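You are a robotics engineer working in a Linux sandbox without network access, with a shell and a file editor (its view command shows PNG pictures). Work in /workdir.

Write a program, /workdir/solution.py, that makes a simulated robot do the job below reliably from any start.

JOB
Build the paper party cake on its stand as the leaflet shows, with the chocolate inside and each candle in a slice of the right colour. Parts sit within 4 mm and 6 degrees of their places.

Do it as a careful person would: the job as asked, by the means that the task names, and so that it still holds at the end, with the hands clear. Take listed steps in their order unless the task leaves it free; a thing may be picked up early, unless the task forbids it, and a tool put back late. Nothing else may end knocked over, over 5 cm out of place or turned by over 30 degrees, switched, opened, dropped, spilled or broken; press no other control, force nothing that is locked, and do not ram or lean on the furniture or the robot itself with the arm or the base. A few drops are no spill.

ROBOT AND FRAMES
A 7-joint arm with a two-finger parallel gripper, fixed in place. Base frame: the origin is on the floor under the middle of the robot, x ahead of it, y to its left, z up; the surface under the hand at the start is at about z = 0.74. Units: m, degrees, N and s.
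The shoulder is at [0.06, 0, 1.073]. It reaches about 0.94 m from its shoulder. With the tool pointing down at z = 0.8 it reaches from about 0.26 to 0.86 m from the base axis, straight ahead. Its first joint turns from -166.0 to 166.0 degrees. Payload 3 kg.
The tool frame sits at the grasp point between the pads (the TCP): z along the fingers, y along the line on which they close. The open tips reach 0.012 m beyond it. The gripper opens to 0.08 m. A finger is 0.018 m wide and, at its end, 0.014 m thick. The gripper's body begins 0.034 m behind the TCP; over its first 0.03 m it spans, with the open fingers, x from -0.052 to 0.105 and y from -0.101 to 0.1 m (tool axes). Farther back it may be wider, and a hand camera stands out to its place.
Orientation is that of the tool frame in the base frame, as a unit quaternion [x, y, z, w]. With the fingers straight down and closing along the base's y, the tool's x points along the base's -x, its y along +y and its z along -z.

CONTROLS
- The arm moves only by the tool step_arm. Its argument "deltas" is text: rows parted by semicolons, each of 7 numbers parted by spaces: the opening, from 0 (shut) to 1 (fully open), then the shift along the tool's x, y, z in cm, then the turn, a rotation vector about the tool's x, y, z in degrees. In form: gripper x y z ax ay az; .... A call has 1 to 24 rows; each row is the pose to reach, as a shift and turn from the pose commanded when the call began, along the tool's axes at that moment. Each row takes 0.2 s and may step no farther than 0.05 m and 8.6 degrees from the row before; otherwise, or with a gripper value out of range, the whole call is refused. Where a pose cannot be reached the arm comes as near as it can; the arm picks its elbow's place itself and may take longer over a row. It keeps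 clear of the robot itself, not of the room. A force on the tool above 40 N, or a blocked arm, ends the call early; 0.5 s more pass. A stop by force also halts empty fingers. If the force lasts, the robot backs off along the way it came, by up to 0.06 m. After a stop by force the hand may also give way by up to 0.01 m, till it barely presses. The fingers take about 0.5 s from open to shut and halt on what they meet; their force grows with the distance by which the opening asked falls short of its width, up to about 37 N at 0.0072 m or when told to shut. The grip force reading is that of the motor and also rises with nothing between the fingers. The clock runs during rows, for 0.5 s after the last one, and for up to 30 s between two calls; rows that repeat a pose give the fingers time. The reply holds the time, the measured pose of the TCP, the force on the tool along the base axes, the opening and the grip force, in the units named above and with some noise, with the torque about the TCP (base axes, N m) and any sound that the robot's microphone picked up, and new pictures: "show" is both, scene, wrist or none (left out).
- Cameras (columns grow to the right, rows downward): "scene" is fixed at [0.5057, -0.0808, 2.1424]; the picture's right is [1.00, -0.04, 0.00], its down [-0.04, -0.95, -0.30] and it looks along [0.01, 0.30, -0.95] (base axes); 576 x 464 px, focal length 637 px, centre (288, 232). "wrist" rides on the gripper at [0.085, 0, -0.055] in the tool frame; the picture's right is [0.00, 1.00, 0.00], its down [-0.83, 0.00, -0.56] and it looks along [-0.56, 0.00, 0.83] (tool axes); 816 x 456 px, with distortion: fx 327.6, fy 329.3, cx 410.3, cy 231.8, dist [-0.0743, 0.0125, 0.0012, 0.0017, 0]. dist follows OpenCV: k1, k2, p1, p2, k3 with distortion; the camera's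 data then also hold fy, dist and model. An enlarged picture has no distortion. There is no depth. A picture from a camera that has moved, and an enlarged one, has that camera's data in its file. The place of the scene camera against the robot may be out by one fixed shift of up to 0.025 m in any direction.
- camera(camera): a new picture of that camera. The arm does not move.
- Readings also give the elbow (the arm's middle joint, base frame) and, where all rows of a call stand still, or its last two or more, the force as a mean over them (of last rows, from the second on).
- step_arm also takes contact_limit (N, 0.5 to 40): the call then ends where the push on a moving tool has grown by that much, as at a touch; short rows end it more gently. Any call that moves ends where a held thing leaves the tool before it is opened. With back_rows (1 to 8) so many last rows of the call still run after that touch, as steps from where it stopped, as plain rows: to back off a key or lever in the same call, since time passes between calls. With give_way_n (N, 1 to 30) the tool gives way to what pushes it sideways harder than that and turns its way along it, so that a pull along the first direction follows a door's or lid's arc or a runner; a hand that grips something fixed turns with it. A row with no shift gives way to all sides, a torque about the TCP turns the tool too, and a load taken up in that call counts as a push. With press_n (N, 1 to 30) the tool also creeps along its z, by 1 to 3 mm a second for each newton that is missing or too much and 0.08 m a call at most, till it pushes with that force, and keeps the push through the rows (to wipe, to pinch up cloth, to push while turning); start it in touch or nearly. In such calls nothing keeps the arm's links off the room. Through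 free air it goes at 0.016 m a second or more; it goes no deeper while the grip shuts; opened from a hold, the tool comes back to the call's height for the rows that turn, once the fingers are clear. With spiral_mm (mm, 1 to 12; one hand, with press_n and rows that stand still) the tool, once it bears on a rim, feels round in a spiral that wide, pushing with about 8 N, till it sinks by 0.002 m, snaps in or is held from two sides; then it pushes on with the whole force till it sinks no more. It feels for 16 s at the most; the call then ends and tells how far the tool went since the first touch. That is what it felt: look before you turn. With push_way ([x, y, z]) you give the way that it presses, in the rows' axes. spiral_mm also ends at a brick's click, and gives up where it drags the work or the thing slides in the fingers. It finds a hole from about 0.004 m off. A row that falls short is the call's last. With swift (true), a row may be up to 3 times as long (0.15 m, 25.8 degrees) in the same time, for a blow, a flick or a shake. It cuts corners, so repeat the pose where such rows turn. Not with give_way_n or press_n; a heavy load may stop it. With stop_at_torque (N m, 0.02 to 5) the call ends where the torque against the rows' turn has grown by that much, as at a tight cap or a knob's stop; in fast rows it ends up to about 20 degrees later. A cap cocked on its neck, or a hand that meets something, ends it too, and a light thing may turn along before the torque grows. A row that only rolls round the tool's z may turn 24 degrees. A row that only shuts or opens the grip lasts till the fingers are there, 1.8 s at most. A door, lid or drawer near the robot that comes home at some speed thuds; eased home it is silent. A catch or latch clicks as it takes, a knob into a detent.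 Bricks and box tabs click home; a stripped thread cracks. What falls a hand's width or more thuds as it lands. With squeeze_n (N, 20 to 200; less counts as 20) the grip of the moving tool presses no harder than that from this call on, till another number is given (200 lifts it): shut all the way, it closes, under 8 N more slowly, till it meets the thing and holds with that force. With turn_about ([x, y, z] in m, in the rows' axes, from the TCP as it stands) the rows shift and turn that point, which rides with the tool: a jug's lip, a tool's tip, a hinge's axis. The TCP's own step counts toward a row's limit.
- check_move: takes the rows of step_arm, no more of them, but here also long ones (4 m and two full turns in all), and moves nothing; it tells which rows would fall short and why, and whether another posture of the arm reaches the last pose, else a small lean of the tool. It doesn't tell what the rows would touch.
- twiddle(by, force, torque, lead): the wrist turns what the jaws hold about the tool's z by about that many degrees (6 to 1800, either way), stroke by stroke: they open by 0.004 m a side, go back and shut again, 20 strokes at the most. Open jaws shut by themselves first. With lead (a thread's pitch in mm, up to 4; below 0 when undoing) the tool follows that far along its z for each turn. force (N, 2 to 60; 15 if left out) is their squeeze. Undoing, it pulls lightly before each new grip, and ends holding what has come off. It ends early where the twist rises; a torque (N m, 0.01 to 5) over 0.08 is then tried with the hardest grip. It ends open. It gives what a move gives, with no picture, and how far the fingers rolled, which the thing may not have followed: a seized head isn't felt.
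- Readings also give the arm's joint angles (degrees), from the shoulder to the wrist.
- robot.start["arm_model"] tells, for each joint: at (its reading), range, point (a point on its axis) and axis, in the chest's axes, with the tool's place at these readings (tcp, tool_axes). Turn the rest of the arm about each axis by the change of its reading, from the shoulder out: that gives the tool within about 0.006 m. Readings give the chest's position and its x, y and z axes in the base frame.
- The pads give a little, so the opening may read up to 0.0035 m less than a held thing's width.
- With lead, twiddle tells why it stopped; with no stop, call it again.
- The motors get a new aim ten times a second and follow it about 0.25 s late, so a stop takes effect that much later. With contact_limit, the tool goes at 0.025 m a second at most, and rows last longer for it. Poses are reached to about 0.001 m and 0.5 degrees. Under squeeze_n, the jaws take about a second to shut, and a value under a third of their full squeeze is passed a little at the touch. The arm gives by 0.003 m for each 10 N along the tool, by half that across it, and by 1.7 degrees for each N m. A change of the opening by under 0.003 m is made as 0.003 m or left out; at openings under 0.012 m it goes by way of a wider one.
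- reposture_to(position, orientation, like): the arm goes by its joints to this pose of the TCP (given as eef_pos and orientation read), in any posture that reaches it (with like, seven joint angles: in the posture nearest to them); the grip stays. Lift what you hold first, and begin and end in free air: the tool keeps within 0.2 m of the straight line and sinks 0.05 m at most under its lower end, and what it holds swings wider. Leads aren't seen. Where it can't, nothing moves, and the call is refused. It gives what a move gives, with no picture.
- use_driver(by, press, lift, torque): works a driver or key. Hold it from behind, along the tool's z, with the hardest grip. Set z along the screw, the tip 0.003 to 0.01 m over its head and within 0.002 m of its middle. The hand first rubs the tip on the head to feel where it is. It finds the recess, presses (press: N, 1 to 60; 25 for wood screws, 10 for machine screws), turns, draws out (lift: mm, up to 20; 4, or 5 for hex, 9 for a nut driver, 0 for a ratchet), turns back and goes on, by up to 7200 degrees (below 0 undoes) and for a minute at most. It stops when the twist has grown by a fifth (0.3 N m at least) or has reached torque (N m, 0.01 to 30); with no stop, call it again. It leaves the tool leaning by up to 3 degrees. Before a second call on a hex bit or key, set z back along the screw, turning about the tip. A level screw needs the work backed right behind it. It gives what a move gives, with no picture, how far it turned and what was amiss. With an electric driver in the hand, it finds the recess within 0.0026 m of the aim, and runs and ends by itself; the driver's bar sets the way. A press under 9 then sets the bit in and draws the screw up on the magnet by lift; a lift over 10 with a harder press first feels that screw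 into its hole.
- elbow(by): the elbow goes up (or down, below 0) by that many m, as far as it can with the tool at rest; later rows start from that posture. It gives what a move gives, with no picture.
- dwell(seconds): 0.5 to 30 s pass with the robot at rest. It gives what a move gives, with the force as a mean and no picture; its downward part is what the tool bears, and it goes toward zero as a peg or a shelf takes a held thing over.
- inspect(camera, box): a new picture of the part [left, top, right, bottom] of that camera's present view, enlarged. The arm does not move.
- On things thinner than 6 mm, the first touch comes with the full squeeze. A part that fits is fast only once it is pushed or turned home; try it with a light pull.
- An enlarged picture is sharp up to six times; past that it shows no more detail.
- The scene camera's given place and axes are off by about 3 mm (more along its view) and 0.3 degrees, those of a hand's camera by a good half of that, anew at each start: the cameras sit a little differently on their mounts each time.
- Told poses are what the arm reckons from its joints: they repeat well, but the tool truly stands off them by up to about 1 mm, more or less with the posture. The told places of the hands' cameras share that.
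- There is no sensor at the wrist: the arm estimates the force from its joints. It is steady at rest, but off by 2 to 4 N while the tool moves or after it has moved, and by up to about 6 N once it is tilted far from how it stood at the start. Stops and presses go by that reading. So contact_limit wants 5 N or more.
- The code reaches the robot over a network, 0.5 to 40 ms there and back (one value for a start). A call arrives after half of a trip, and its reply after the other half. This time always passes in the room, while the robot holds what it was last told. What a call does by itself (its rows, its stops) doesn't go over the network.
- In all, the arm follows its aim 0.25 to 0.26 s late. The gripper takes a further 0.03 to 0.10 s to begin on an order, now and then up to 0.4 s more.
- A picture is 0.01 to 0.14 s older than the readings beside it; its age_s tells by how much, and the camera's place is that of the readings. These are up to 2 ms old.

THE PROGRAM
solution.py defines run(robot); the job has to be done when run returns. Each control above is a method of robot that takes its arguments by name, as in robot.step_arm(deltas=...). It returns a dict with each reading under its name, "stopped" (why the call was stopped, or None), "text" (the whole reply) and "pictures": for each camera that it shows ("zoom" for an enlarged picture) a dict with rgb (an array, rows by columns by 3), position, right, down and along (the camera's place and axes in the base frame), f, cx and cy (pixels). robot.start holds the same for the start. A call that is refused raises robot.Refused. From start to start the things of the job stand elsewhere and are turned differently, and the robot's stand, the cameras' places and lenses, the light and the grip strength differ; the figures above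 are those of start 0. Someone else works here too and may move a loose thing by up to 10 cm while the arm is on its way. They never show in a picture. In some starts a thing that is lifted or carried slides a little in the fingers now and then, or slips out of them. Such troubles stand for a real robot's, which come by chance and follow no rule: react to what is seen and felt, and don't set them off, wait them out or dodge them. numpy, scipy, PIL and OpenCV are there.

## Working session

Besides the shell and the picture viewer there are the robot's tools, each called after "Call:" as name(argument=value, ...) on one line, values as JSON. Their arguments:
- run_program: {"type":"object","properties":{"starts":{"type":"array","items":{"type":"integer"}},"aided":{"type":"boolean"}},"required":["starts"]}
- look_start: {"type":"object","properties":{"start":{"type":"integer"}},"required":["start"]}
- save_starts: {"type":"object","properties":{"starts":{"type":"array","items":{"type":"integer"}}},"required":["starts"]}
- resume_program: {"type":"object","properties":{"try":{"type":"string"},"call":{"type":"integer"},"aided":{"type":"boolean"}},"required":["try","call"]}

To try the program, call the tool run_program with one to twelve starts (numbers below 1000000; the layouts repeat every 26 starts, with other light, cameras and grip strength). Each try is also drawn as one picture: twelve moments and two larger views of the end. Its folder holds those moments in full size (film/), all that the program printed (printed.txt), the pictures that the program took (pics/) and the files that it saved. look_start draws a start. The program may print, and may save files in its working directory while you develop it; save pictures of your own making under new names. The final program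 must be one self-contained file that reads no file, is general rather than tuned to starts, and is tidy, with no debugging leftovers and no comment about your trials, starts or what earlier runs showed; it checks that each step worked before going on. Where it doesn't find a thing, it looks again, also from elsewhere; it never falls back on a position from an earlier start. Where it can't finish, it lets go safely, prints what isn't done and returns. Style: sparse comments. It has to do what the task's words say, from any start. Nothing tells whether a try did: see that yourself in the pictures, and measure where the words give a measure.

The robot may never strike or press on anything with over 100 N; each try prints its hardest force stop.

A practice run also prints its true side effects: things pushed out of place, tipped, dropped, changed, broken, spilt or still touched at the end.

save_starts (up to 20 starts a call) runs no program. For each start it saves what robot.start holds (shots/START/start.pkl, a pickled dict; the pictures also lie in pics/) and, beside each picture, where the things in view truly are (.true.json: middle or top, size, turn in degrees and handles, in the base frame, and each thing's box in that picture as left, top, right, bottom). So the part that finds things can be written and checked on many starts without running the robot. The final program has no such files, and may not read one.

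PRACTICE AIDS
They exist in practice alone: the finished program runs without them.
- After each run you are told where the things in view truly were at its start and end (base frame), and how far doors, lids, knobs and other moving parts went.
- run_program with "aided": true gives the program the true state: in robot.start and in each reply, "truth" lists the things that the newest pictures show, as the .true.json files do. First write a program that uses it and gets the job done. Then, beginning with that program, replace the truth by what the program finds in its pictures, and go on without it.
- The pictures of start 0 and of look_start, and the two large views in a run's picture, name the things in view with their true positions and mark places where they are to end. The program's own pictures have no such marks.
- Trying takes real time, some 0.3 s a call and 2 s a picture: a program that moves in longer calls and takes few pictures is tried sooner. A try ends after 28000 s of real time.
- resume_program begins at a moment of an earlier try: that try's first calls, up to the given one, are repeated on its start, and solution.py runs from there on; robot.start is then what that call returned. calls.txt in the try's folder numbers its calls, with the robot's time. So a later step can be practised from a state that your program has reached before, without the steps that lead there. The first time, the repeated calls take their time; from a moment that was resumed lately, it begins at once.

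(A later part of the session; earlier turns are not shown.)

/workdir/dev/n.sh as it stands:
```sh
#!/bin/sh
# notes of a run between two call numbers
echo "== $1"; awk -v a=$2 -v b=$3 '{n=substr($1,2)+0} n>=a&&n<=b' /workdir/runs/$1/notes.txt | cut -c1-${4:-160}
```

```bash
cd /workdir; grep -E "SITS|left" runs/050_start143/notes.txt | sed -n '13,24p' | cut -c1-110; sh dev/n.sh 050_start143 372 432 125 | grep -v "stop: None"
```

```text
[163]  left -0.2
[166]  SITS  stand True [ 0.8 -0.1 -0. ] tilt 0.1 yaw -0.2 [0.76, 0.8]
[166]  SITS  stand True [ 0.8 -0.1 -0. ] tilt 0.1 yaw -0.2 []
[187]  left 0.0
[190]  SITS  stand True [-0.4  0.2  0. ] tilt 0.0 yaw 0.1 [0.79, 0.85]
[190]  SITS  stand True [-0.4  0.2  0. ] tilt 0.0 yaw 0.1 []
[213]  left -0.7
[216]  SITS  stand True [ 0.4 -0.1 -0.4] tilt 0.1 yaw 0.0 [0.87, 0.91]
[216]  SITS  stand True [ 0.4 -0.1 -0.4] tilt 0.1 yaw 0.0 []
[237]  left -0.2
[269]  left 0.3
[272]  SITS teal round tier box True [0.3 0.3 0.2] tilt 0.0 yaw 0.0 [0.85, 0.86]
== 050_start143
[373]  sight [ 0.3  0.1 -0.6] [ 0.  -0.1 -0. ] [0.89]
[377]  held [-2.4 -0.   1.3] [ 0.1 -0.3  0. ] [0.81, 0.81] open 7.0/19.6
[377]  cake [-0.6 -0.5  0.1] [0. 0. 0.] [-0.7 -0.4  0.4] [-0.2 -0.1  0.3] [0.47, 0.78]
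[379]  held [-0.4  0.   0.8] [ 0.   0.9 -0. ] [0.76, '..', 0.79] open 7.0/20.5
[379]  cake [-0.3  0.2 -0.1] [0.  0.  0.1] [-0.4  0.2 -0.1] [-0.1  0.  -0.3] [0.54, 0.81]
[381]  held [-0.8  0.   0.7] [ 0.   0.6 -0. ] [0.82, 0.82] open 7.0/19.9
[381]  cake [ 0.2 -0.1  0. ] [0.  0.  0.1] [ 0.2 -0.1  0.1] [-0.1 -0.   0.1] [0.54, 0.77]
[383]  held [-0.  0. -0.] [-0.  -0.1 -0. ] [0.82, 0.82] open 7.0/20.4
[383]  cake [-0.2  0.1  0. ] [ 0.  0. -0.] [-0.2  0.1  0. ] [-0.  0.  0.] [0.54, 0.76]
[384] step 6 stop: in row 4: F [-0.3 -1.3  0. ] z 0.8685 open 7.0 
[385]  held [-0.3 -0.  -1. ] [-0.  -1.7  0. ] [0.88, 0.88] open 7.0/19.8
[385]  cake [0. 0. 0.] [ 0.  0. -0.]  [0.21]
[386] step 10 stop: in row 3: F [ 0.1 -2.8  2.9] z 0.8680 open 7.0 
[387]  held [ 0.5 -0.2 -0. ] [0.2 0.5 0.1] [0.88, 0.88] open 7.0/20.0
[387]  cake [0. 0. 0.] [ 0.  0. -0.]  [0.19]
[387]  left 10.5
[388] PRINT Trying again: the blue candle did not go home.
[390]  held [-0.1  0.2  0.7] [-0.2  0.9 -0.1] [0.85, 0.85] open 6.6/20.0
[390]  cake [0.1 0.1 0.3] [0. 0. 0.] [0.2 0.2 0.4] [-0.1 -0.   0. ] [0.48, 0.78]
[392]  held [-0.1  0.   0.2] [-0.   0.3 -0. ] [0.81, 0.81] open 6.6/20.2
[392]  cake [-0.1 -0.2 -0.3] [ 0.  0. -0.] [-0.1 -0.2 -0.3] [-0.   0.  -0.1] [0.53, 0.79]
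[393] step 6 stop: in row 4: F [-0.5 -1.6  1.7] z 0.8683 open 6.6 
[394]  held [-0.1  0.  -1. ] [-0.  -1.5 -0. ] [0.86, 0.86] open 6.6/20.2
[394]  cake [0. 0. 0.] [0. 0. 0.]  [0.2]
[395] step 10 stop: in row 3: F [-0.2 -1.   2.6] z 0.8678 open 6.6 
[396]  held [ 0.3 -0.2 -0.2] [0.2 0.2 0.2] [0.87, 0.87] open 6.6/19.5
[396]  cake [0. 0. 0.] [0. 0. 0.]  [0.19]
[396]  left 10.4
[397] PRINT Trying again: the blue candle did not go home.
[399]  held [-0.   0.2  0.8] [-0.2  1.1 -0.2] [0.85, 0.85] open 6.6/20.0
[399]  cake [0.2 0.3 0.2] [0.  0.  0.1] [0.4 0.5 0.2] [-0.  -0.   0.1] [0.51, 0.78]
[401]  held [-0.1 -0.   0. ] [0. 0. 0.] [0.82, 0.81] open 6.6/19.5
[401]  cake [-0.2 -0.6 -0.1] [ 0.  0. -0.] [-0.2 -0.6 -0.1] [-0.   0.  -0.2] [0.52, 0.79]
[402] step 6 stop: in row 5: F [-1.1 -1.3  1.9] z 0.8681 open 6.6 
[403]  held [ 0.1 -0.1 -0.8] [ 0. -1.  0.] [0.88, 0.88] open 6.6/19.6
[403]  cake [0. 0. 0.] [0. 0. 0.]  [0.19]
[404] step 10 stop: in row 3: F [-1.1 -1.3  3.2] z 0.8676 open 6.6 
[405]  held [ 0.4  0.  -0.2] [-0.   0.4 -0. ] [0.87, 0.87] open 6.6/19.5
[405]  cake [0. 0. 0.] [0. 0. 0.]  [0.18]
[405]  left 10.4
[406] PRINT Trying again: the blue candle did not go home.
[409]  held [ 0.9 -0.2 -0.5] [0.1 0.1 0.1] [0.76, '..', 0.79] open 6.6/19.3
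[409]  cake [0. 0. 0.] [0. 0. 0.]  [0.0, 0.77]
[411]  held [-0.3  0.1  0.5] [-0.1  0.5 -0. ] [0.81, 0.82] open 6.6/19.6
[411]  cake [0. 0. 0.] [0. 0. 0.]  [0.0, 0.84]
[413]  held [-0.1  0.1  0.2] [-0.  -0.1 -0. ] [0.89, 0.89] open 6.6/19.9
[413]  cake [0. 0. 0.] [0. 0. 0.]  [0.0]
[413]  left -1.3
[418]  cake [0. 0. 0.] [0. 0. 0.]  [0.0]
[418] CHOOSE blue candle cost 7.9 pitch -30 w 7 tip 32.0 r 0.78
[421]  sight [ 0.8  1.1 -1. ] [-1.   0.2  0. ] [0.89]
[424]  sight [0.4 1.7 0.4] [ 0.3 -0.2  0. ] [0.94]
[426]  sight [0.4 0.5 0.1] [ 0.5 -0.1  0. ] [0.96]
[432]  held [ 2.3 -1.  -1.5] [ 0.2 -0.  -0.5] [0.58, '..', 0.69] open 7.0/20.5
[432]  cake [ 1.2  1.  -0.3] [0.  0.  0.2] [ 1.9  1.2 -0. ] [0.1 0.  0.4] [0.5, 0.67]
```

```bash
cd /workdir; sh dev/n.sh 050_start144 212 236 125 | grep -v "SITS\|cake"; sh dev/n.sh 050_start145 228 256 125 | grep -v "SITS\|cake"
```

```text
== 050_start144
[212] step 6 stop: None F [3.4 0.1 1.1] z 0.8497 open 57.3 
[213]  held [-0.   0.1 -0.1] [-0.1 -0.1 -0. ] [0.79, '..', 0.79] open 57.3/2.7
[213]  left -0.2
[216] CHOOSE gold chocolate cost 9.5 pitch 0 w 28 tip 6.0 r 0.82
[220]  sight [-0.  -0.9  0.8] [0. 0. 0.] [0.95]
[220] PRINT Trying again: the gold chocolate has to be taken another way.
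[220] CHOOSE gold chocolate cost 8.8 pitch 10 w 28 tip 6.0 r 0.82
[223]  sight [-0.2  0.3  0.7] [-0.1  0.1  0. ] [0.9]
[223] PRINT Trying again: the gold chocolate has to be taken another way.
[223] CHOOSE gold chocolate cost 9.4 pitch 0 w 28 tip 6.0 r 0.82
[226]  sight [ 0.4 -0.3 -0.7] [0.1 0.  0. ] [0.95]
[226] PRINT Trying again: the gold chocolate has to be taken another way.
[226] CHOOSE gold chocolate cost 9.2 pitch -10 w 28 tip 6.0 r 0.82
[230]  sight [-0.2  0.3  0.5] [-0.1  0.  -0. ] [0.91]
[232] step 6 stop: None F [3.  0.7 1.9] z 0.7689 open 38.0 
[233]  sight [-0.   0.1 -0.1] [0.3 0.2 0.1] [0.86]
== 050_start145
[230] CHOOSE gold chocolate cost 11.8 pitch 0 w 28 tip 6.0 r 0.85
[234]  sight [-0.2 -1.1  0.5] [ 0. -0. -0.] [0.9]
[236] step 6 stop: in row 2: F [-0.6  0.7 -0.1] z 0.7799 open 38.0 
[237]  sight [-0.2  0.1  0.1] [ 0.1 -0.1 -0. ] [0.89]
[238] step 8 stop: in row 1: F [-0.9 -0.1  0.9] z 0.7803 open 38.0 
[240] PRINT Trying again: something is in the way at the gold chocolate.
[244]  coverage chocolate 0.87
[247]  coverage top tier 0.75
[248]  coverage lid 0.93
[248] CHOOSE gold chocolate cost 16.2 pitch 20 w 28 tip 6.0 r 0.85
[252]  sight [-0.6 -0.2  1.4] [-0. -0. -0.] [0.95]
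[254] step 6 stop: None F [-0.2  1.9 -0.8] z 0.7705 open 38.0 
[255]  sight [ 0.  -0.1 -0.1] [ 0.  -0.1 -0. ] [0.84]
```

```bash
cd /workdir; ls; wc -l src/*.py; cat build.sh; cat src/g_job.py
```

```text
build.sh
dev
pics
runs
shots
solution.py
src
start0
   93 src/a_head.py
  102 src/b_shape.py
  195 src/c_vision.py
  182 src/d_parts.py
  235 src/e_arm.py
  323 src/f_table.py
  572 src/g_job.py
 1702 total
#!/bin/sh
cd /workdir; cat src/*.py "$@" > solution.py; python3 -m py_compile solution.py; rm -rf __pycache__; wc -l solution.py
# ---------------------------------------------------------------- building

PITCHES = (0, 10, -10, 20, -20, 30, -30, 40, -40)
STEEP_PITCHES = (30, -30, 40, -40, 50, -50, 60, -60, 70, 80)
GAP_TO_TAKE, GAP_TO_LEAVE, GAP_TO_PEEL = 10 * MM, 6 * MM, 20 * MM
SEATED = 1.3 * MM

# on the host, at an offset in its frame, turned by yaw against the stand or by any multiple of period more
Seat = namedtuple('Seat', 'host offset yaw period')


def grasp_at(x, y, z, across, pitch, back=0):
    return pose(np.array([x, y, z]) * MM) @ turn('z', across - 90) @ pose((back * MM, 0, 0)) @ DOWN @ turn('y', pitch)


def grasps(kind, stretched=False):
    """Poses of the tool in the part's frame, each with the width that it holds and a cost.
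    Stretched ones lean far and hold with the very fingertips."""
    for (n, (x, y, across, width)), (m, tip), flip, pitch in itertools.product(
            enumerate(kind.grips), enumerate(kind.tips), (0, 180) if kind.period == 360 else (0,),
            STEEP_PITCHES if stretched else PITCHES):
        cost = 3 * (n > 0) + 1.5 * m + (abs(pitch) / 20) ** 1.5 + max(-pitch, 0) / 20 + 6 * (pitch < -30)
        cost += 5 * (kind is CANDLE and 30 < pitch < 80)  # the camera would see it end on
        shifts = [(0, 0)]
        if stretched and kind.give:
            shifts += [(6, 0)] + list(itertools.product((13, 17), (0, 8, -8))) * (kind is SLICE and n == 0)
        z = tip + np.abs(flat(pitch)[:2]) @ (12, 9)
        for back, skew in shifts:
            grasp = grasp_at(x, y, z, across + flip + skew, pitch, back * np.sign(pitch))
            yield grasp, width * MM, cost + back / 3 + abs(skew) / 4


def lying_grasps(kind):
    """Grasps of a lying stick with a corner of the fingertips; those that slant toward its foot can stand it up."""
    for pitch, side in itertools.product((45, 55, 65, 90, 110, 130), (1, -1)):
        cos, sin, _ = flat(pitch)
        z, back = (25 if kind is STAR else 36) + 12 * cos - 9 * sin, 12 * sin + 9 * abs(cos) - 2.5
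        yield grasp_at(0, 0, z, 0, pitch * side, back * side), 7 * MM, (side < 0) + pitch / 20


def spins(period):
    return np.array([turn('z', a) for a in range(0, 360, period or 6)])


def tip_height(grasp, width):
    return apply(grasp, finger_skin(width))[:, 2].min()


class Builder(Table):
    as_taken = None
    due = ()  # the parts of the present step
    clung = False  # a stick that clings to a pad is peeled off in a holder

    @property
    def gap(self):
        return GAP_TO_PEEL if self.clung else GAP_TO_LEAVE

    def built(self):
        return [part for part in self.parts if part.seat]

    def place_of(self, seat):
        return pose(apply(level(seat.host.T), seat.offset), self.stand.T[:3, :3]) @ turn('z', seat.yaw)

    def seats(self, part):
        """The free places for this part in the cake."""
        kind = part.kind
        if kind is SLICE:
            seats = [Seat(self.stand, tuple(flat(bay) * BAY_RADIUS), bay, kind.period) for bay in BAYS[part.colour]]
        else:
            under, height = STACK[kind]
            seats = [Seat(host, (0, 0, height * MM), 0, kind.period) for host in [self.stand] + self.built()
                     if host.kind is under and (kind is not CANDLE or host.colour == CANDLE_GOES_IN[part.colour])]
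        return [seat for seat in seats if part in self.due and self.is_free(seat, part)]

    def sockets(self, part):
        """Where a stick can stand for a while: out of the way in a slice that isn't its own, later in a holder."""
        if not part.kind.housed:
            return []
        if part in self.due or self.due[0].kind is CANDLE:
            seats = [Seat(thing, (0, 0, 0), 0, 0) for thing in self.fixtures if thing.kind is HOLDER]
        else:
            seats = [Seat(host, (0, 0, STACK[CANDLE][1] * MM), host.seat.yaw, part.kind.period) for host in self.built()
                     if host.kind is SLICE and (part.kind is STAR or host.colour != CANDLE_GOES_IN[part.colour])]
        return [seat for seat in seats if self.is_free(seat, part)]

    def is_free(self, seat, part):
        T = self.place_of(seat)
        return not any(other.seat == seat or other.kind.housed and apart(other.T, T) < 0.012
                       for other in self.things([part]))

    def waysides(self, part):
        """Clear places on the mat where the part can be set down to be taken anew."""
        places = cuboid(np.arange(-0.33, 0.34, 0.015), np.arange(-0.17, 0.075, 0.015), [0])
        poses = np.array([self.mat.T @ pose(place) for place in places])
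        relief, size = self.relief(part), norm(part.kind.shape.corners[:, :2], axis=1).max()
        cost = 10 * np.abs(norm(poses[:, :2, 3], axis=1) - 0.55)
        for radius in np.arange(0, size + 0.065, 5 * MM):
            taken = relief.room(poses, ring(radius, MM, 48))[Relief.WIDE] < 0
            cost[taken] += np.inf if radius < size + 5 * MM else 1
        return [Seat(self.mat, tuple(places[k]), 0, 0) for k in np.argsort(cost)[:40:5] if np.isfinite(cost[k])]

    def heights(self, kind, seat, grasp, width):
        """How far over the seat the part first meets it, and how far over it the fingers must let go."""
        if seat.host is self.mat:
            return 0.0, 0.0
        return kind.entry, max(kind.rim + 1.2 * MM - tip_height(grasp, width), 0.0)

    def hindrance(self, relief, poses, opening, point):
        """Awkwardness, and more where something stands between the camera and the point (in the tool's frame)."""
        blind = relief.room(poses, np.linspace(point, self.arm.mount[:3, 3], 25)[2:])[Relief.TIGHT] < 0
        return self.awkwardness(relief, poses, opening) + 5 * blind + np.abs(self.arm.posture(poses)[2]) / 300

    def landings(self, relief, kind, grasp, width, seats):
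        """The ways to set down a part held like that, the least awkward first: cost, seat and the tool's pose."""
        found = []
        for seat in seats:
            rise = self.heights(kind, seat, grasp, width)[1]
            poses = shifted(self.place_of(seat), UP * rise) @ spins(seat.period) @ grasp
            costs = self.hindrance(relief, poses, width + self.gap, apply(inv(grasp), UP * (kind.rim + 3 * MM)))
            found += [(cost, seat, tool) for cost, tool in zip(costs, poses) if np.isfinite(cost)]
        return sorted(found, key=lambda landing: landing[0])

    def plans(self, part, stretched=False, without=()):
        """The ways to take the part; one that serves for a seat costs less than one that needs a stop."""
        relief, kind = self.relief(part, *without), part.kind
        seats = self.seats(part) or self.sockets(part)
        stops = self.sockets(part) if part.lying else []
        for grasp, width, cost in itertools.chain(grasps(kind, stretched), lying_grasps(kind) if part.lying else ()):
            turned, middle = spins(kind.period) @ grasp, apply(inv(grasp), UP * kind.height / 2)
            costs = cost + self.hindrance(relief, part.T @ turned, width + GAP_TO_TAKE, middle)
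            if np.isfinite(costs.min()):
                landing = min([30] + [cost + 12 * (seat not in seats)
                                      for cost, seat, _ in self.landings(relief, kind, grasp, width, seats + stops)])
                yield costs.min() + landing, part, turned[costs.argmin()], width

    def in_the_way(self, part):
        """The sticks that have to leave their holders before the part can be taken."""
        sticks = [thing for thing in self.things(self.due) if self.sockets(thing) and self.holders_at(thing.T)]

        def enough(group):
            return any(any(self.plans(part, stretched, group)) for stretched in (False, True))

        if not enough(sticks):
            return []
        for stick in sorted(sticks, key=lambda stick: -apart(stick.T, part.T)):
            if enough(rest := [other for other in sticks if other is not stick]):
                sticks = rest
        return sticks

    def hemmed_in(self):
        """The loose parts that can be taken now, but no longer once the cake has grown."""
        def can_take(part, *also):
            relief, poses = self.relief(part, also=also), part.T @ spins(part.kind.period)
            return any(np.isfinite(self.awkwardness(relief, poses @ grasp, width + GAP_TO_TAKE)).any()
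                       for grasp, width, _ in grasps(part.kind))

        cake = Thing(CAKE, T=self.stand.T)
        near = [part for part in self.things(self.fixtures + self.built()) if apart(part.T, cake.T) < 0.22]
        return [part for part in near if not part.kind.housed and not can_take(part, cake) and can_take(part)]

    def choose(self, parts):
        """The best grasp on any of the parts, or else on a stick that stands in the way."""
        if parts[0] in self.due and not self.seats(parts[0]):
            parts = [thing for thing in self.things(self.due) if thing.kind is CANDLE and not thing.seat
                     and not self.holders_at(thing.T)] or parts
        for stretched in (False, True):
            plans = sorted((plan for part in parts for plan in self.plans(part, stretched)), key=lambda plan: plan[0])
            for cost, part, grasp, width in plans[:12]:
                if self.route(self.relief(), self.clear_of(part, part.T @ grasp)):
                    return cost, part, grasp, width
        for part in parts * (parts[0] in self.due):
            if sticks := self.in_the_way(part):
                return self.choose(sticks)
        for part in parts:
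            part.forget()
        raise Setback(f'no way to take the {parts[0]}')

    # -- looking closely

    def close_up(self, *point_sets, margin=8 * MM):
        points = np.vstack(point_sets)
        return self.arm.look(np.vstack([points + margin * axis for axis in np.vstack([np.eye(3), -np.eye(3)])]))

    def screens(self, part):
        """The solids that may hide the part, which the holder or box that it is in doesn't."""
        own = [thing for thing in self.parts if thing.kind is BOX and part.kind is CHOCOLATE]
        return self.blockers(part, *own, *self.holders_at(part.T) * (part.shape is part.kind.housed))

    def sight(self, part):
        """Sets a loose part's pose by a close picture."""
        view, blockers = self.close_up(part.corners), self.screens(part)
        leans = askew(part.T) or part.kind.housed and part.shape is not part.kind.housed
        spread = doubt((2, 2, 1), (3, 3, 3) if leans else (0.5, 0.5, 3))
        T, share = fit(part.shape, view, part.T, spread, blockers, FROM_AFAR)
        if share < 0.75:
            guesses = [shifted(part.T, UP * z * MM) for z in (-3, 0, 3)]
            guesses = search(part.shape, view, guesses, 8 * MM, 0.8 * MM, blockers)
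            fits = [fit(part.shape, view, guess, spread, blockers) for guess in guesses]
            T, share = best_of((T, share + 0.04), *fits)
        if share < 0.55:
            part.forget()
            raise Setback(f'the {part} is not where it was')
        part.T = self.settled(part.kind, T, view.eye, part.kind.bottom(part.T)) if part.lying else T

    def sight_held(self, view):
        """Finds how the part sits in the fingers; it is squashed a little, and may have slid or swung."""
        kind, shape, tool, blockers = self.held.kind, self.held.shape, view.tool, self.screens(self.held)
        give = 1 - kind.give * self.arm.state['grip_force'] / self.width
        squash = inv(self.as_taken) @ np.diag([1, give, 1, 1]) @ self.as_taken
        swing = 1 if kind is CHOCOLATE else 4

        def refine(T, reaches=(3, 2, 1.2, 0.7, 0.5)):
            spread = doubt((2, 1, 2), (1, swing, 2), tool, T[:3, 3] - tool[:3, 3])
            return fit(shape, view, T, spread, blockers, reaches)

        expected = tool @ self.as_taken @ squash
        if visible_edges(view, shape, expected, blockers)[0][:, 6].sum() < 0.16 * shape.bulk:
            return
        fits = [refine(expected, (0.7, 0.5, 0.5)), refine(expected)]
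        if best_of(*fits)[1] < 0.8:
            guesses = [tool @ turn('y', a * swing) @ self.as_taken @ squash for a in range(-7, 8)]
            guesses = search(shape, view, guesses, 16 * MM, 0.8 * MM, blockers, tool[:3, [0, 2]].T)
            fits += map(refine, guesses[:5])
        T, share = max(fits, key=lambda result: result[1] - 0.012 / MM * norm(
            apply(result[0] - expected, shape.corners), axis=1).max())
        if share < 0.5:
            raise Setback(f'the {self.held} is not seen in the fingers')
        self.in_hand = inv(tool) @ T @ inv(squash)
        slide = difference(self.as_taken, self.in_hand)
        if norm(slide[:3]) > 3 * MM or norm(slide[3:]) > np.radians(4):
            self.as_taken = self.in_hand
        view.hand += shape.solids_at(T)

    def sight_cake(self, view, host=None):
        """Sets the poses of the stand and all on it as this picture shows them."""
        things = [self.stand] + self.built()
        whole = Shape()
        for thing in things:
            whole.join(thing.kind.shape, inv(self.stand.T) @ thing.T)
        T, share = fit(whole, view, self.stand.T, doubt((1.5, 1.5, 1), (0.1, 0.1, 0.5)), self.blockers(*things))
        if share > 0.4:
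            change = level(T) @ inv(self.stand.T)
            for thing in things:
                thing.T = change @ thing.T
        if host not in (None, self.stand, self.mat):
            for play, reaches in ((0.7, (1.5, 1, 0.7, 0.5)), (3, FROM_AFAR)):
                spread = doubt((play, play, 0.3), (0.2, 0.2, 1.5))
                T, share = fit(host.kind.shape, view, host.T, spread, self.blockers(host), reaches)
                if share > 0.5:
                    host.T = T
                    break

    # -- taking and setting down

    def clear_of(self, part, tool):
        """The pose from which the open fingers come down on the part."""
        way = unit(UP - tool[:3, 1] * tool[2, 1])
        if part.kind is STAR and abs(tool[:3, 1] @ part.T[:3, 0]) > 0.7:  # held by its stick, under its points
            way = -part.T[:3, 1] * np.sign(tool[:3, 2] @ part.T[:3, 1])
        rise = (part.corners @ way).max() - (apply(tool, finger_skin(WIDEST)) @ way).min() + 10 * MM
        return shifted(tool, way * max(rise, 8 * MM))

    def grip(self, parts):
        arm = self.arm
        _, part, grasp, width = self.choose(parts)
        self.travel(self.clear_of(part, part.T @ grasp))
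        arm.open_to(width + GAP_TO_TAKE)
        self.sight(part)
        if not np.isfinite(self.awkwardness(self.relief(part), (part.T @ grasp)[None], width + GAP_TO_LEAVE)[0]):
            raise Setback(f'the {part} has to be taken another way')
        above = self.clear_of(part, part.T @ grasp)
        try:
            arm.move(above)
            for limit in (TOUCH, TOUCH + 2, TOUCH + 2):
                touched = arm.move(part.T @ grasp, contact_limit=limit)
                if touched and apart(part.T @ grasp, arm.pose) < 2 * MM:
                    arm.move(shifted(arm.pose, UP * 1.2 * MM))
                    break
                if touched and limit > TOUCH:
                    raise Obstacle(f'something is in the way at the {part}')
                self.sight(part)
                if apart(part.T @ grasp, arm.pose) < 1 * MM:
                    break
            self.in_hand = self.as_taken = inv(arm.pose) @ part.T
            (arm.pinch if part.kind.give else arm.clasp)(width)
            if not arm.holds:
                raise Setback(f'the {part} was not gripped')
        except Setback:
            arm.open_to(width + GAP_TO_TAKE)
            arm.move(above)
            raise
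        self.held, self.width = part, width
        if part.kind.housed:
            part.shape = part.kind.shape

    def take(self, parts):
        self.grip(parts)
        self.run_path(self.arm.between(self.arm.aim, shifted(self.arm.aim, UP * 20 * MM), 5 * MM))

    def over(self, seat, gap):
        """The tool's pose that holds the part so far over its seat, turned as little as need be."""
        T = self.place_of(seat)
        yaw = heading(level(inv(T) @ self.arm.pose @ self.in_hand)[:2, 0])
        if seat.period:
            yaw -= wrap(yaw, seat.period)
        return shifted(T @ turn('z', yaw), UP * gap) @ inv(self.in_hand)

    def line_up(self, seat, gap):
        """Brings the held part over its seat, by pictures that show both."""
        arm, kind = self.arm, self.held.kind
        for attempt in range(5):
            around = apply(self.place_of(seat), ring(45, kind.rim / MM, 8) * MM)
            view = self.close_up(apply(arm.pose @ self.in_hand, kind.shape.corners), around, margin=4 * MM)
            self.sight_held(view)
            self.sight_cake(view, seat.host)
            goal = self.over(seat, gap)
            miss = difference(arm.pose @ self.in_hand, goal @ self.in_hand)
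            if attempt and np.hypot(*miss[:2]) < (0.4 + 0.1 * attempt) * MM and norm(miss[3:]) < np.radians(1):
                return
            if not np.isfinite(self.awkwardness(self.relief(), goal[None], self.width)[0]):
                raise Setback(f'the {self.held} has turned in the fingers')
            above = shifted(goal, UP * 4 * MM)
            if arm.follow(arm.between(arm.aim, above) + [above, goal, goal], contact_limit=TOUCH + 2):
                raise Setback(f'the {self.held} met something over its seat')

    def lower(self, seat, rise):
        """Lowers the part until it bears; returns how far over its seat it then is."""
        arm, kind = self.arm, self.held.kind
        for push in (TOUCH, 10):
            arm.move(self.over(seat, rise or -(0.3 * push - 0.8) * MM), 5 * MM, contact_limit=push)
            view = self.close_up(apply(arm.pose @ self.in_hand, kind.shape.corners), margin=15 * MM)
            with contextlib.suppress(Setback):  # little shows of a part that is home
                self.sight_held(view)
            self.sight_cake(view)
            miss = (arm.pose @ self.in_hand - self.place_of(seat))[:3, 3] - UP * rise
            if miss[2] < SEATED or norm(miss[:2]) > 1.5 * MM:
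                break
        return miss[2]

    def carry(self, aside):
        """Takes the held part over its seat, or else over a place from which it can be taken anew."""
        part, grasp, relief = self.held, inv(self.in_hand), self.relief()
        for places in (self.seats, self.sockets if part.kind.housed else self.waysides)[aside:]:
            for _, seat, tool in self.landings(relief, part.kind, grasp, self.width, places(part))[:12]:
                entry, rise = self.heights(part.kind, seat, grasp, self.width)
                if path := self.route(relief, shifted(tool, UP * (entry - rise + ROOM_TO_SLIDE + 1 * MM))):
                    self.run_path(path)
                    return seat, entry, rise
        self.drop_off()
        raise Setback(f'the {part} has to be taken anew')

    def put(self, aside):
        arm, part = self.arm, self.held
        seat, entry, rise = self.carry(aside)
        self.line_up(seat, entry + (6 if part.kind.housed else 3) * MM)
        if self.lower(seat, rise) > (3 if part.kind.housed else 1) * SEATED:
            self.run_path(arm.between(arm.aim, self.over(seat, entry + 8 * MM), 10 * MM))
            raise Setback(f'the {part} did not go home')
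        part.T = shifted(arm.pose @ self.in_hand, -UP * rise)
        self.let_go(part)
        self.check(part, seat)

    def let_go(self, part):
        arm, self.held = self.arm, None
        arm.open_to(self.width + self.gap)
        arm.move(self.clear_of(part, arm.aim), 10 * MM)
        if part.kind.housed:
            arm.clasp(self.width)
            self.clung = arm.holds
            if self.clung:
                self.held = part
                raise Setback(f'the {part} clung to a finger')
            arm.open_to(self.width + GAP_TO_LEAVE)

    def drop_off(self):
        """Lets go as low as can be over a clear place, turned so that the part is easy to take again."""
        arm, part, relief = self.arm, self.held, self.relief()
        load = np.vstack([finger_skin(self.width + GAP_TO_TAKE), apply(self.in_hand, part.kind.skin)])
        options = []
        for seat, yaw in itertools.product(self.waysides(part)[:3], range(0, 360, 60)):
            tool = self.place_of(seat) @ turn('z', yaw) @ DOWN
            tool = shifted(tool, UP * (self.mat.T[2, 3] - apply(tool, load)[:, 2].min() + 1 * MM))
            if np.isfinite(self.awkwardness(relief, tool[None], self.width + GAP_TO_TAKE)[0]):
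                part.T = tool @ self.in_hand
                options.append((min([99] + [plan[0] for plan in self.plans(part)]), tool))
        for _, tool in sorted(options, key=lambda option: option[0]):
            if path := self.route(relief, shifted(tool, UP * 30 * MM)):
                self.run_path(path)
                arm.move(tool, contact_limit=TOUCH)
                part.T = arm.pose @ self.in_hand
                self.let_go(part)
                return part.forget()
        raise Setback(f'no way to set the {part} down')

    def sight_placed(self, part, seat, view):
        """The part's pose and the share borne out: squarely home, unless the picture shows it otherwise."""
        shape, blockers = part.shape, self.screens(part)
        home = level(pose((*part.T[:2, 3], self.place_of(seat)[2, 3]), part.T[:3, :3]))
        home, fair = fit(shape, view, home, doubt((2, 2, 0.15), (0.1, 0.1, 2)), blockers, FROM_AFAR)
        T, share = fit(shape, view, part.T, doubt((1.5, 1.5, 1.5), (3, 3, 2)), blockers)
        return T if share > fair + 0.1 and T[2, 3] > home[2, 3] else home, max(fair, share)

    def check_inside(self, part, seat):
        """Looks into the box for the chocolate's colour."""
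        for aside in (0, 90):
            if self.view_from_near(self.place_of(seat)[:3, 3], 0.18, aside, 85):
                view = self.arm.look(self.stand.corners)
                if self.coverage(view, colour_masks(view, self.gains)[part.colour], BOX, seat.host.T) > 0.03:
                    part.T, part.seat = self.place_of(seat), seat
                    return
        part.forget()
        raise Setback(f'the {part} is not in the box')

    def check(self, part, seat):
        """Sees whether the part sits where it was put, and looks again from elsewhere if it doesn't seem to."""
        final = seat in self.seats(part)
        if final and part.kind is CHOCOLATE:
            return self.check_inside(part, seat)
        best = (part.T, 0.0)
        for view_point in (None, (0.18, 0, 65), (0.18, 90, 50)):
            if view_point is None or self.view_from_near(part.T[:3, 3], *view_point):
                view = self.close_up(part.corners, margin=15 * MM)
                self.sight_cake(view)
                T, share = best = best_of(best, self.sight_placed(part, seat, view))
                if share > 0.55 and (not final or self.sits(T, seat)):
                    break
        if best[1] < 0.5:
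            part.forget()
            raise Setback(f'the {part} is not where it was put')
        part.T = best[0]
        if final:
            if not self.sits(part.T, seat):
                raise Setback(f'the {part} sits badly')
            part.seat = seat

    def yaw_in(self, T, seat):
        return wrap(heading((inv(self.place_of(seat)) @ T)[:2, 0]), seat.period) if seat.period else 0

    def sits(self, T, seat, within=3 * MM):
        return apart(T, self.place_of(seat)) < within and tilt(T) < 5 and abs(self.yaw_in(T, seat)) < 3.5

    def straighten(self, part, seat):
        """Turns a stick back without drawing it from its hole."""
        self.due = [part]
        self.grip([part])
        part.T = part.T @ turn('z', -self.yaw_in(part.T, seat))
        self.arm.move(part.T @ inv(self.in_hand))
        self.let_go(part)
        self.check(part, seat)

    # -- the whole job

    def look_in_seat(self, part):
        """A part that was lost over its place may have come to rest in it."""
        for seat in self.seats(part):
            T = self.place_of(seat)
            if part.lost_at is not None and norm((T[:3, 3] - part.lost_at)[:2]) < 25 * MM:
                part.T = T
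                try:
                    self.check(part, seat)
                except Setback:
                    part.T = None
                return

    def recover(self, setback):
        """Looks for what was lost, and for all loose parts if something stood where nothing was expected."""
        arm = self.arm
        if self.held and not arm.holds:
            self.held.T = arm.pose @ self.in_hand
            self.held.T[2, 3] = self.mat.T[2, 3]
            self.held.forget()
            self.held, self.clung = None, False
            arm.open_to(self.width + GAP_TO_LEAVE)
        if not self.held:
            for part in self.things(self.fixtures + self.built()):
                if isinstance(setback, Obstacle) and not part.kind.housed:
                    part.forget()
            for part in self.missing():
                self.look_in_seat(part)
            self.survey()

    def do_step(self, parts):
        self.due, setback, in_a_row = parts, None, 0
        urgent = self.hemmed_in() if parts[0].kind is SLICE else []
        for _ in range(16 + 6 * len(parts)):
            todo = [part for part in parts if not part.seat]
            if not todo:
                return
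            try:
                if setback:
                    if self.held and self.arm.holds and in_a_row > 4:
                        self.drop_off()
                    self.recover(setback)
                    setback = None
                    continue
                if not self.held:
                    if not (seen := [part for part in todo if part.T is not None]):
                        raise Setback(f'the {todo[0]} was not found')
                    first, urgent = [part for part in urgent[:1] if part.T is not None], urgent[1:]
                    self.take(first or seen)
                self.put(aside=self.clung or in_a_row > 2)
                in_a_row = 0
            except Setback as reason:
                print(f'Trying again: {reason}.')
                setback, in_a_row = reason, in_a_row + 1
                if in_a_row > 8:
                    break
        if not all(part.seat for part in parts):
            raise Stuck(str(setback or f'the {parts[0]} could not be placed'))

    def review(self):
        """Looks the cake over from several sides, the star edge on; what has been disturbed counts as not placed."""
        doubtful, seen = [part for part in self.built() if part.kind is not CHOCOLATE], {}
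        lengthways = wrap(heading(self.stand.T[:2, 0]) - heading(self.stand.T[:3, 3] - self.arm.shoulder))
        for aside in lengthways + np.array([0, 180, 135, 45, 90]):
            if doubtful and self.view_from_near(self.stand.T[:3, 3] + UP * 0.06, 0.22, aside, 55):
                view = self.close_up(*[part.corners for part in self.built()])
                self.sight_cake(view)
                for part in doubtful[:]:
                    guesses = [part.T @ turn('z', a) for a in (range(-90, 90, 9) if part.kind is STAR else [0])]
                    spread, blockers = doubt((1.5, 1.5, 0.5), (2, 2, 4)), self.blockers(part)
                    T, share = best_of(*(fit(part.kind.shape, view, T, spread, blockers) for T in guesses))
                    if share > 0.5:
                        seen[part] = T = level(T) if part.kind.housed else T
                        if self.sits(T, part.seat, 4 * MM):
                            doubtful.remove(part)
        for part in doubtful:
            print(f'The {part} has been disturbed.')
            if part not in seen:
                part.forget()
                continue
            seat, part.T, part.seat = part.seat, seen[part], None
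            if part.kind is STAR and apart(part.T, self.place_of(seat)) < 4 * MM:
                with contextlib.suppress(Setback):
                    self.straighten(part, seat)

    def build(self):
        self.get_bearings()
        for _ in range(2):
            for kind, colour, _ in STEPS:
                self.do_step([part for part in self.parts if (part.kind, part.colour) == (kind, colour)])
            self.review()
            if len(self.built()) == len(self.parts):
                return

    def free_hand(self):
        """Sets down what is still held, at a clear place or else where it is, and draws the hand back."""
        self.arm.calls = 0
        with contextlib.suppress(Setback, self.arm.robot.Refused):
            if self.held:
                self.drop_off()
        with contextlib.suppress(Setback):
            if self.held:
                self.arm.move(shifted(self.arm.pose, -UP * 0.2), contact_limit=TOUCH)
        with contextlib.suppress(Setback):
            if self.held:
                self.let_go(self.held)
        with contextlib.suppress(Setback, self.arm.robot.Refused):
            if self.mat.T is not None:
                self.view_from_near(self.stand.T[:3, 3], 0.42)


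def run(robot):
    builder = Builder(Arm(robot))
    try:
        builder.build()
    except Exception as reason:  # whatever it was, the hand is still freed
        print(f'Stopped: {reason}.')
    builder.free_hand()
    for part in builder.parts:
        if not part.seat:
            print(f'Not done: the {part} is not in its place.')
```

```bash
cd /workdir; ls runs | tail -3; ls runs/050* | head -30; cat dev/n.sh; cat dev/calls.py; cat dev/show.py
```

```text
050_start148
050_start149
050_start150
runs/050_start139:
calls.txt
film
film.png
log.pkl
notes.txt
pics
printed.txt
solution.py
world.pkl

runs/050_start140:
calls.txt
film
film.png
log.pkl
notes.txt
pics
printed.txt
solution.py
world.pkl

runs/050_start141:
calls.txt
film
film.png
log.pkl
notes.txt
pics
printed.txt
#!/bin/sh
# notes of a run between two call numbers
echo "== $1"; awk -v a=$2 -v b=$3 '{n=substr($1,2)+0} n>=a&&n<=b' /workdir/runs/$1/notes.txt | cut -c1-${4:-160}
exec(open('/workdir/dev/show.py').read().split("if __name__")[0])
class R0:
    def __init__(s,st): s.start=st
L=load(sys.argv[1]); arm=Arm(R0(L['start']))
for n in range(int(sys.argv[2]),int(sys.argv[3])+1):
    name,kw,r=L['log'][n-1]
    if 'eef_pos' not in r: print(n,name); continue
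    T=pose(r['eef_pos'],Rotation.from_quat(r['orientation']).as_matrix()); sp,be,tw=arm.posture(T[None])
    print(n,name,kw.get('deltas','').count(';')+1,'t%.1f'%r['clock'],np.round(r['eef_pos'],3),'tilt %.0f'%(180-tilt(T)),'sp %.0f be %.0f tw %.0f'%(sp[0]/MM,be[0],tw[0]),'q',np.round(r['joint angles']).astype(int),'op %.1f/%.1f'%(r['opening']/MM,r['grip_force']),'F',np.round(r['force'],1),(r['stopped'] or '')[:int(os.environ.get('W',60))],r.get('sound') or '')
    if os.environ.get('TEXT'): print('    ',r['text'][:int(os.environ['TEXT'])].replace('\n',' | '))
exec(open('/workdir/dev/lib.py').read())
def load(d):
    d=sorted(glob.glob(f'/workdir/runs/{d}'))[-1]; return pickle.load(open(d+'/log.pkl','rb'))
def view_at(L,n):
    r=L['log'][n][2]; p=list(r['pictures'].values())[0]; v=View(dict(p,rgb=cv2.imdecode(p['rgb'],1)))
    F=[f for f in L['fits'] if f[0]==n]
    if F: v.T=F[0][4]
    return v,F
if __name__=='__main__':
    L=load(sys.argv[1]); ims=[];lab=[]; raw='raw' in sys.argv
    for n in [int(a)-1 for a in sys.argv[2:] if a.isdigit()]:
        v,F=view_at(L,n); best={}
        for _,name,T,sh,_ in F:
            if name!='cake' and sh>best.get(name,(0,-1))[1]: best[name]=(T,sh)
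        im=v.rgb if raw else draw(v,[(globals()[k].shape,T) for k,(T,sh) in best.items()])
        ims.append(cv2.resize(im,(816,456))); lab.append(f'{n+1} '+' '.join(f'{k} {s:.2f}' for k,(T,s) in best.items()))
    sheet(ims,'/tmp/a.png',cols=2,labels=lab,scale=0.8 if len(ims)>2 else 0.9)
```

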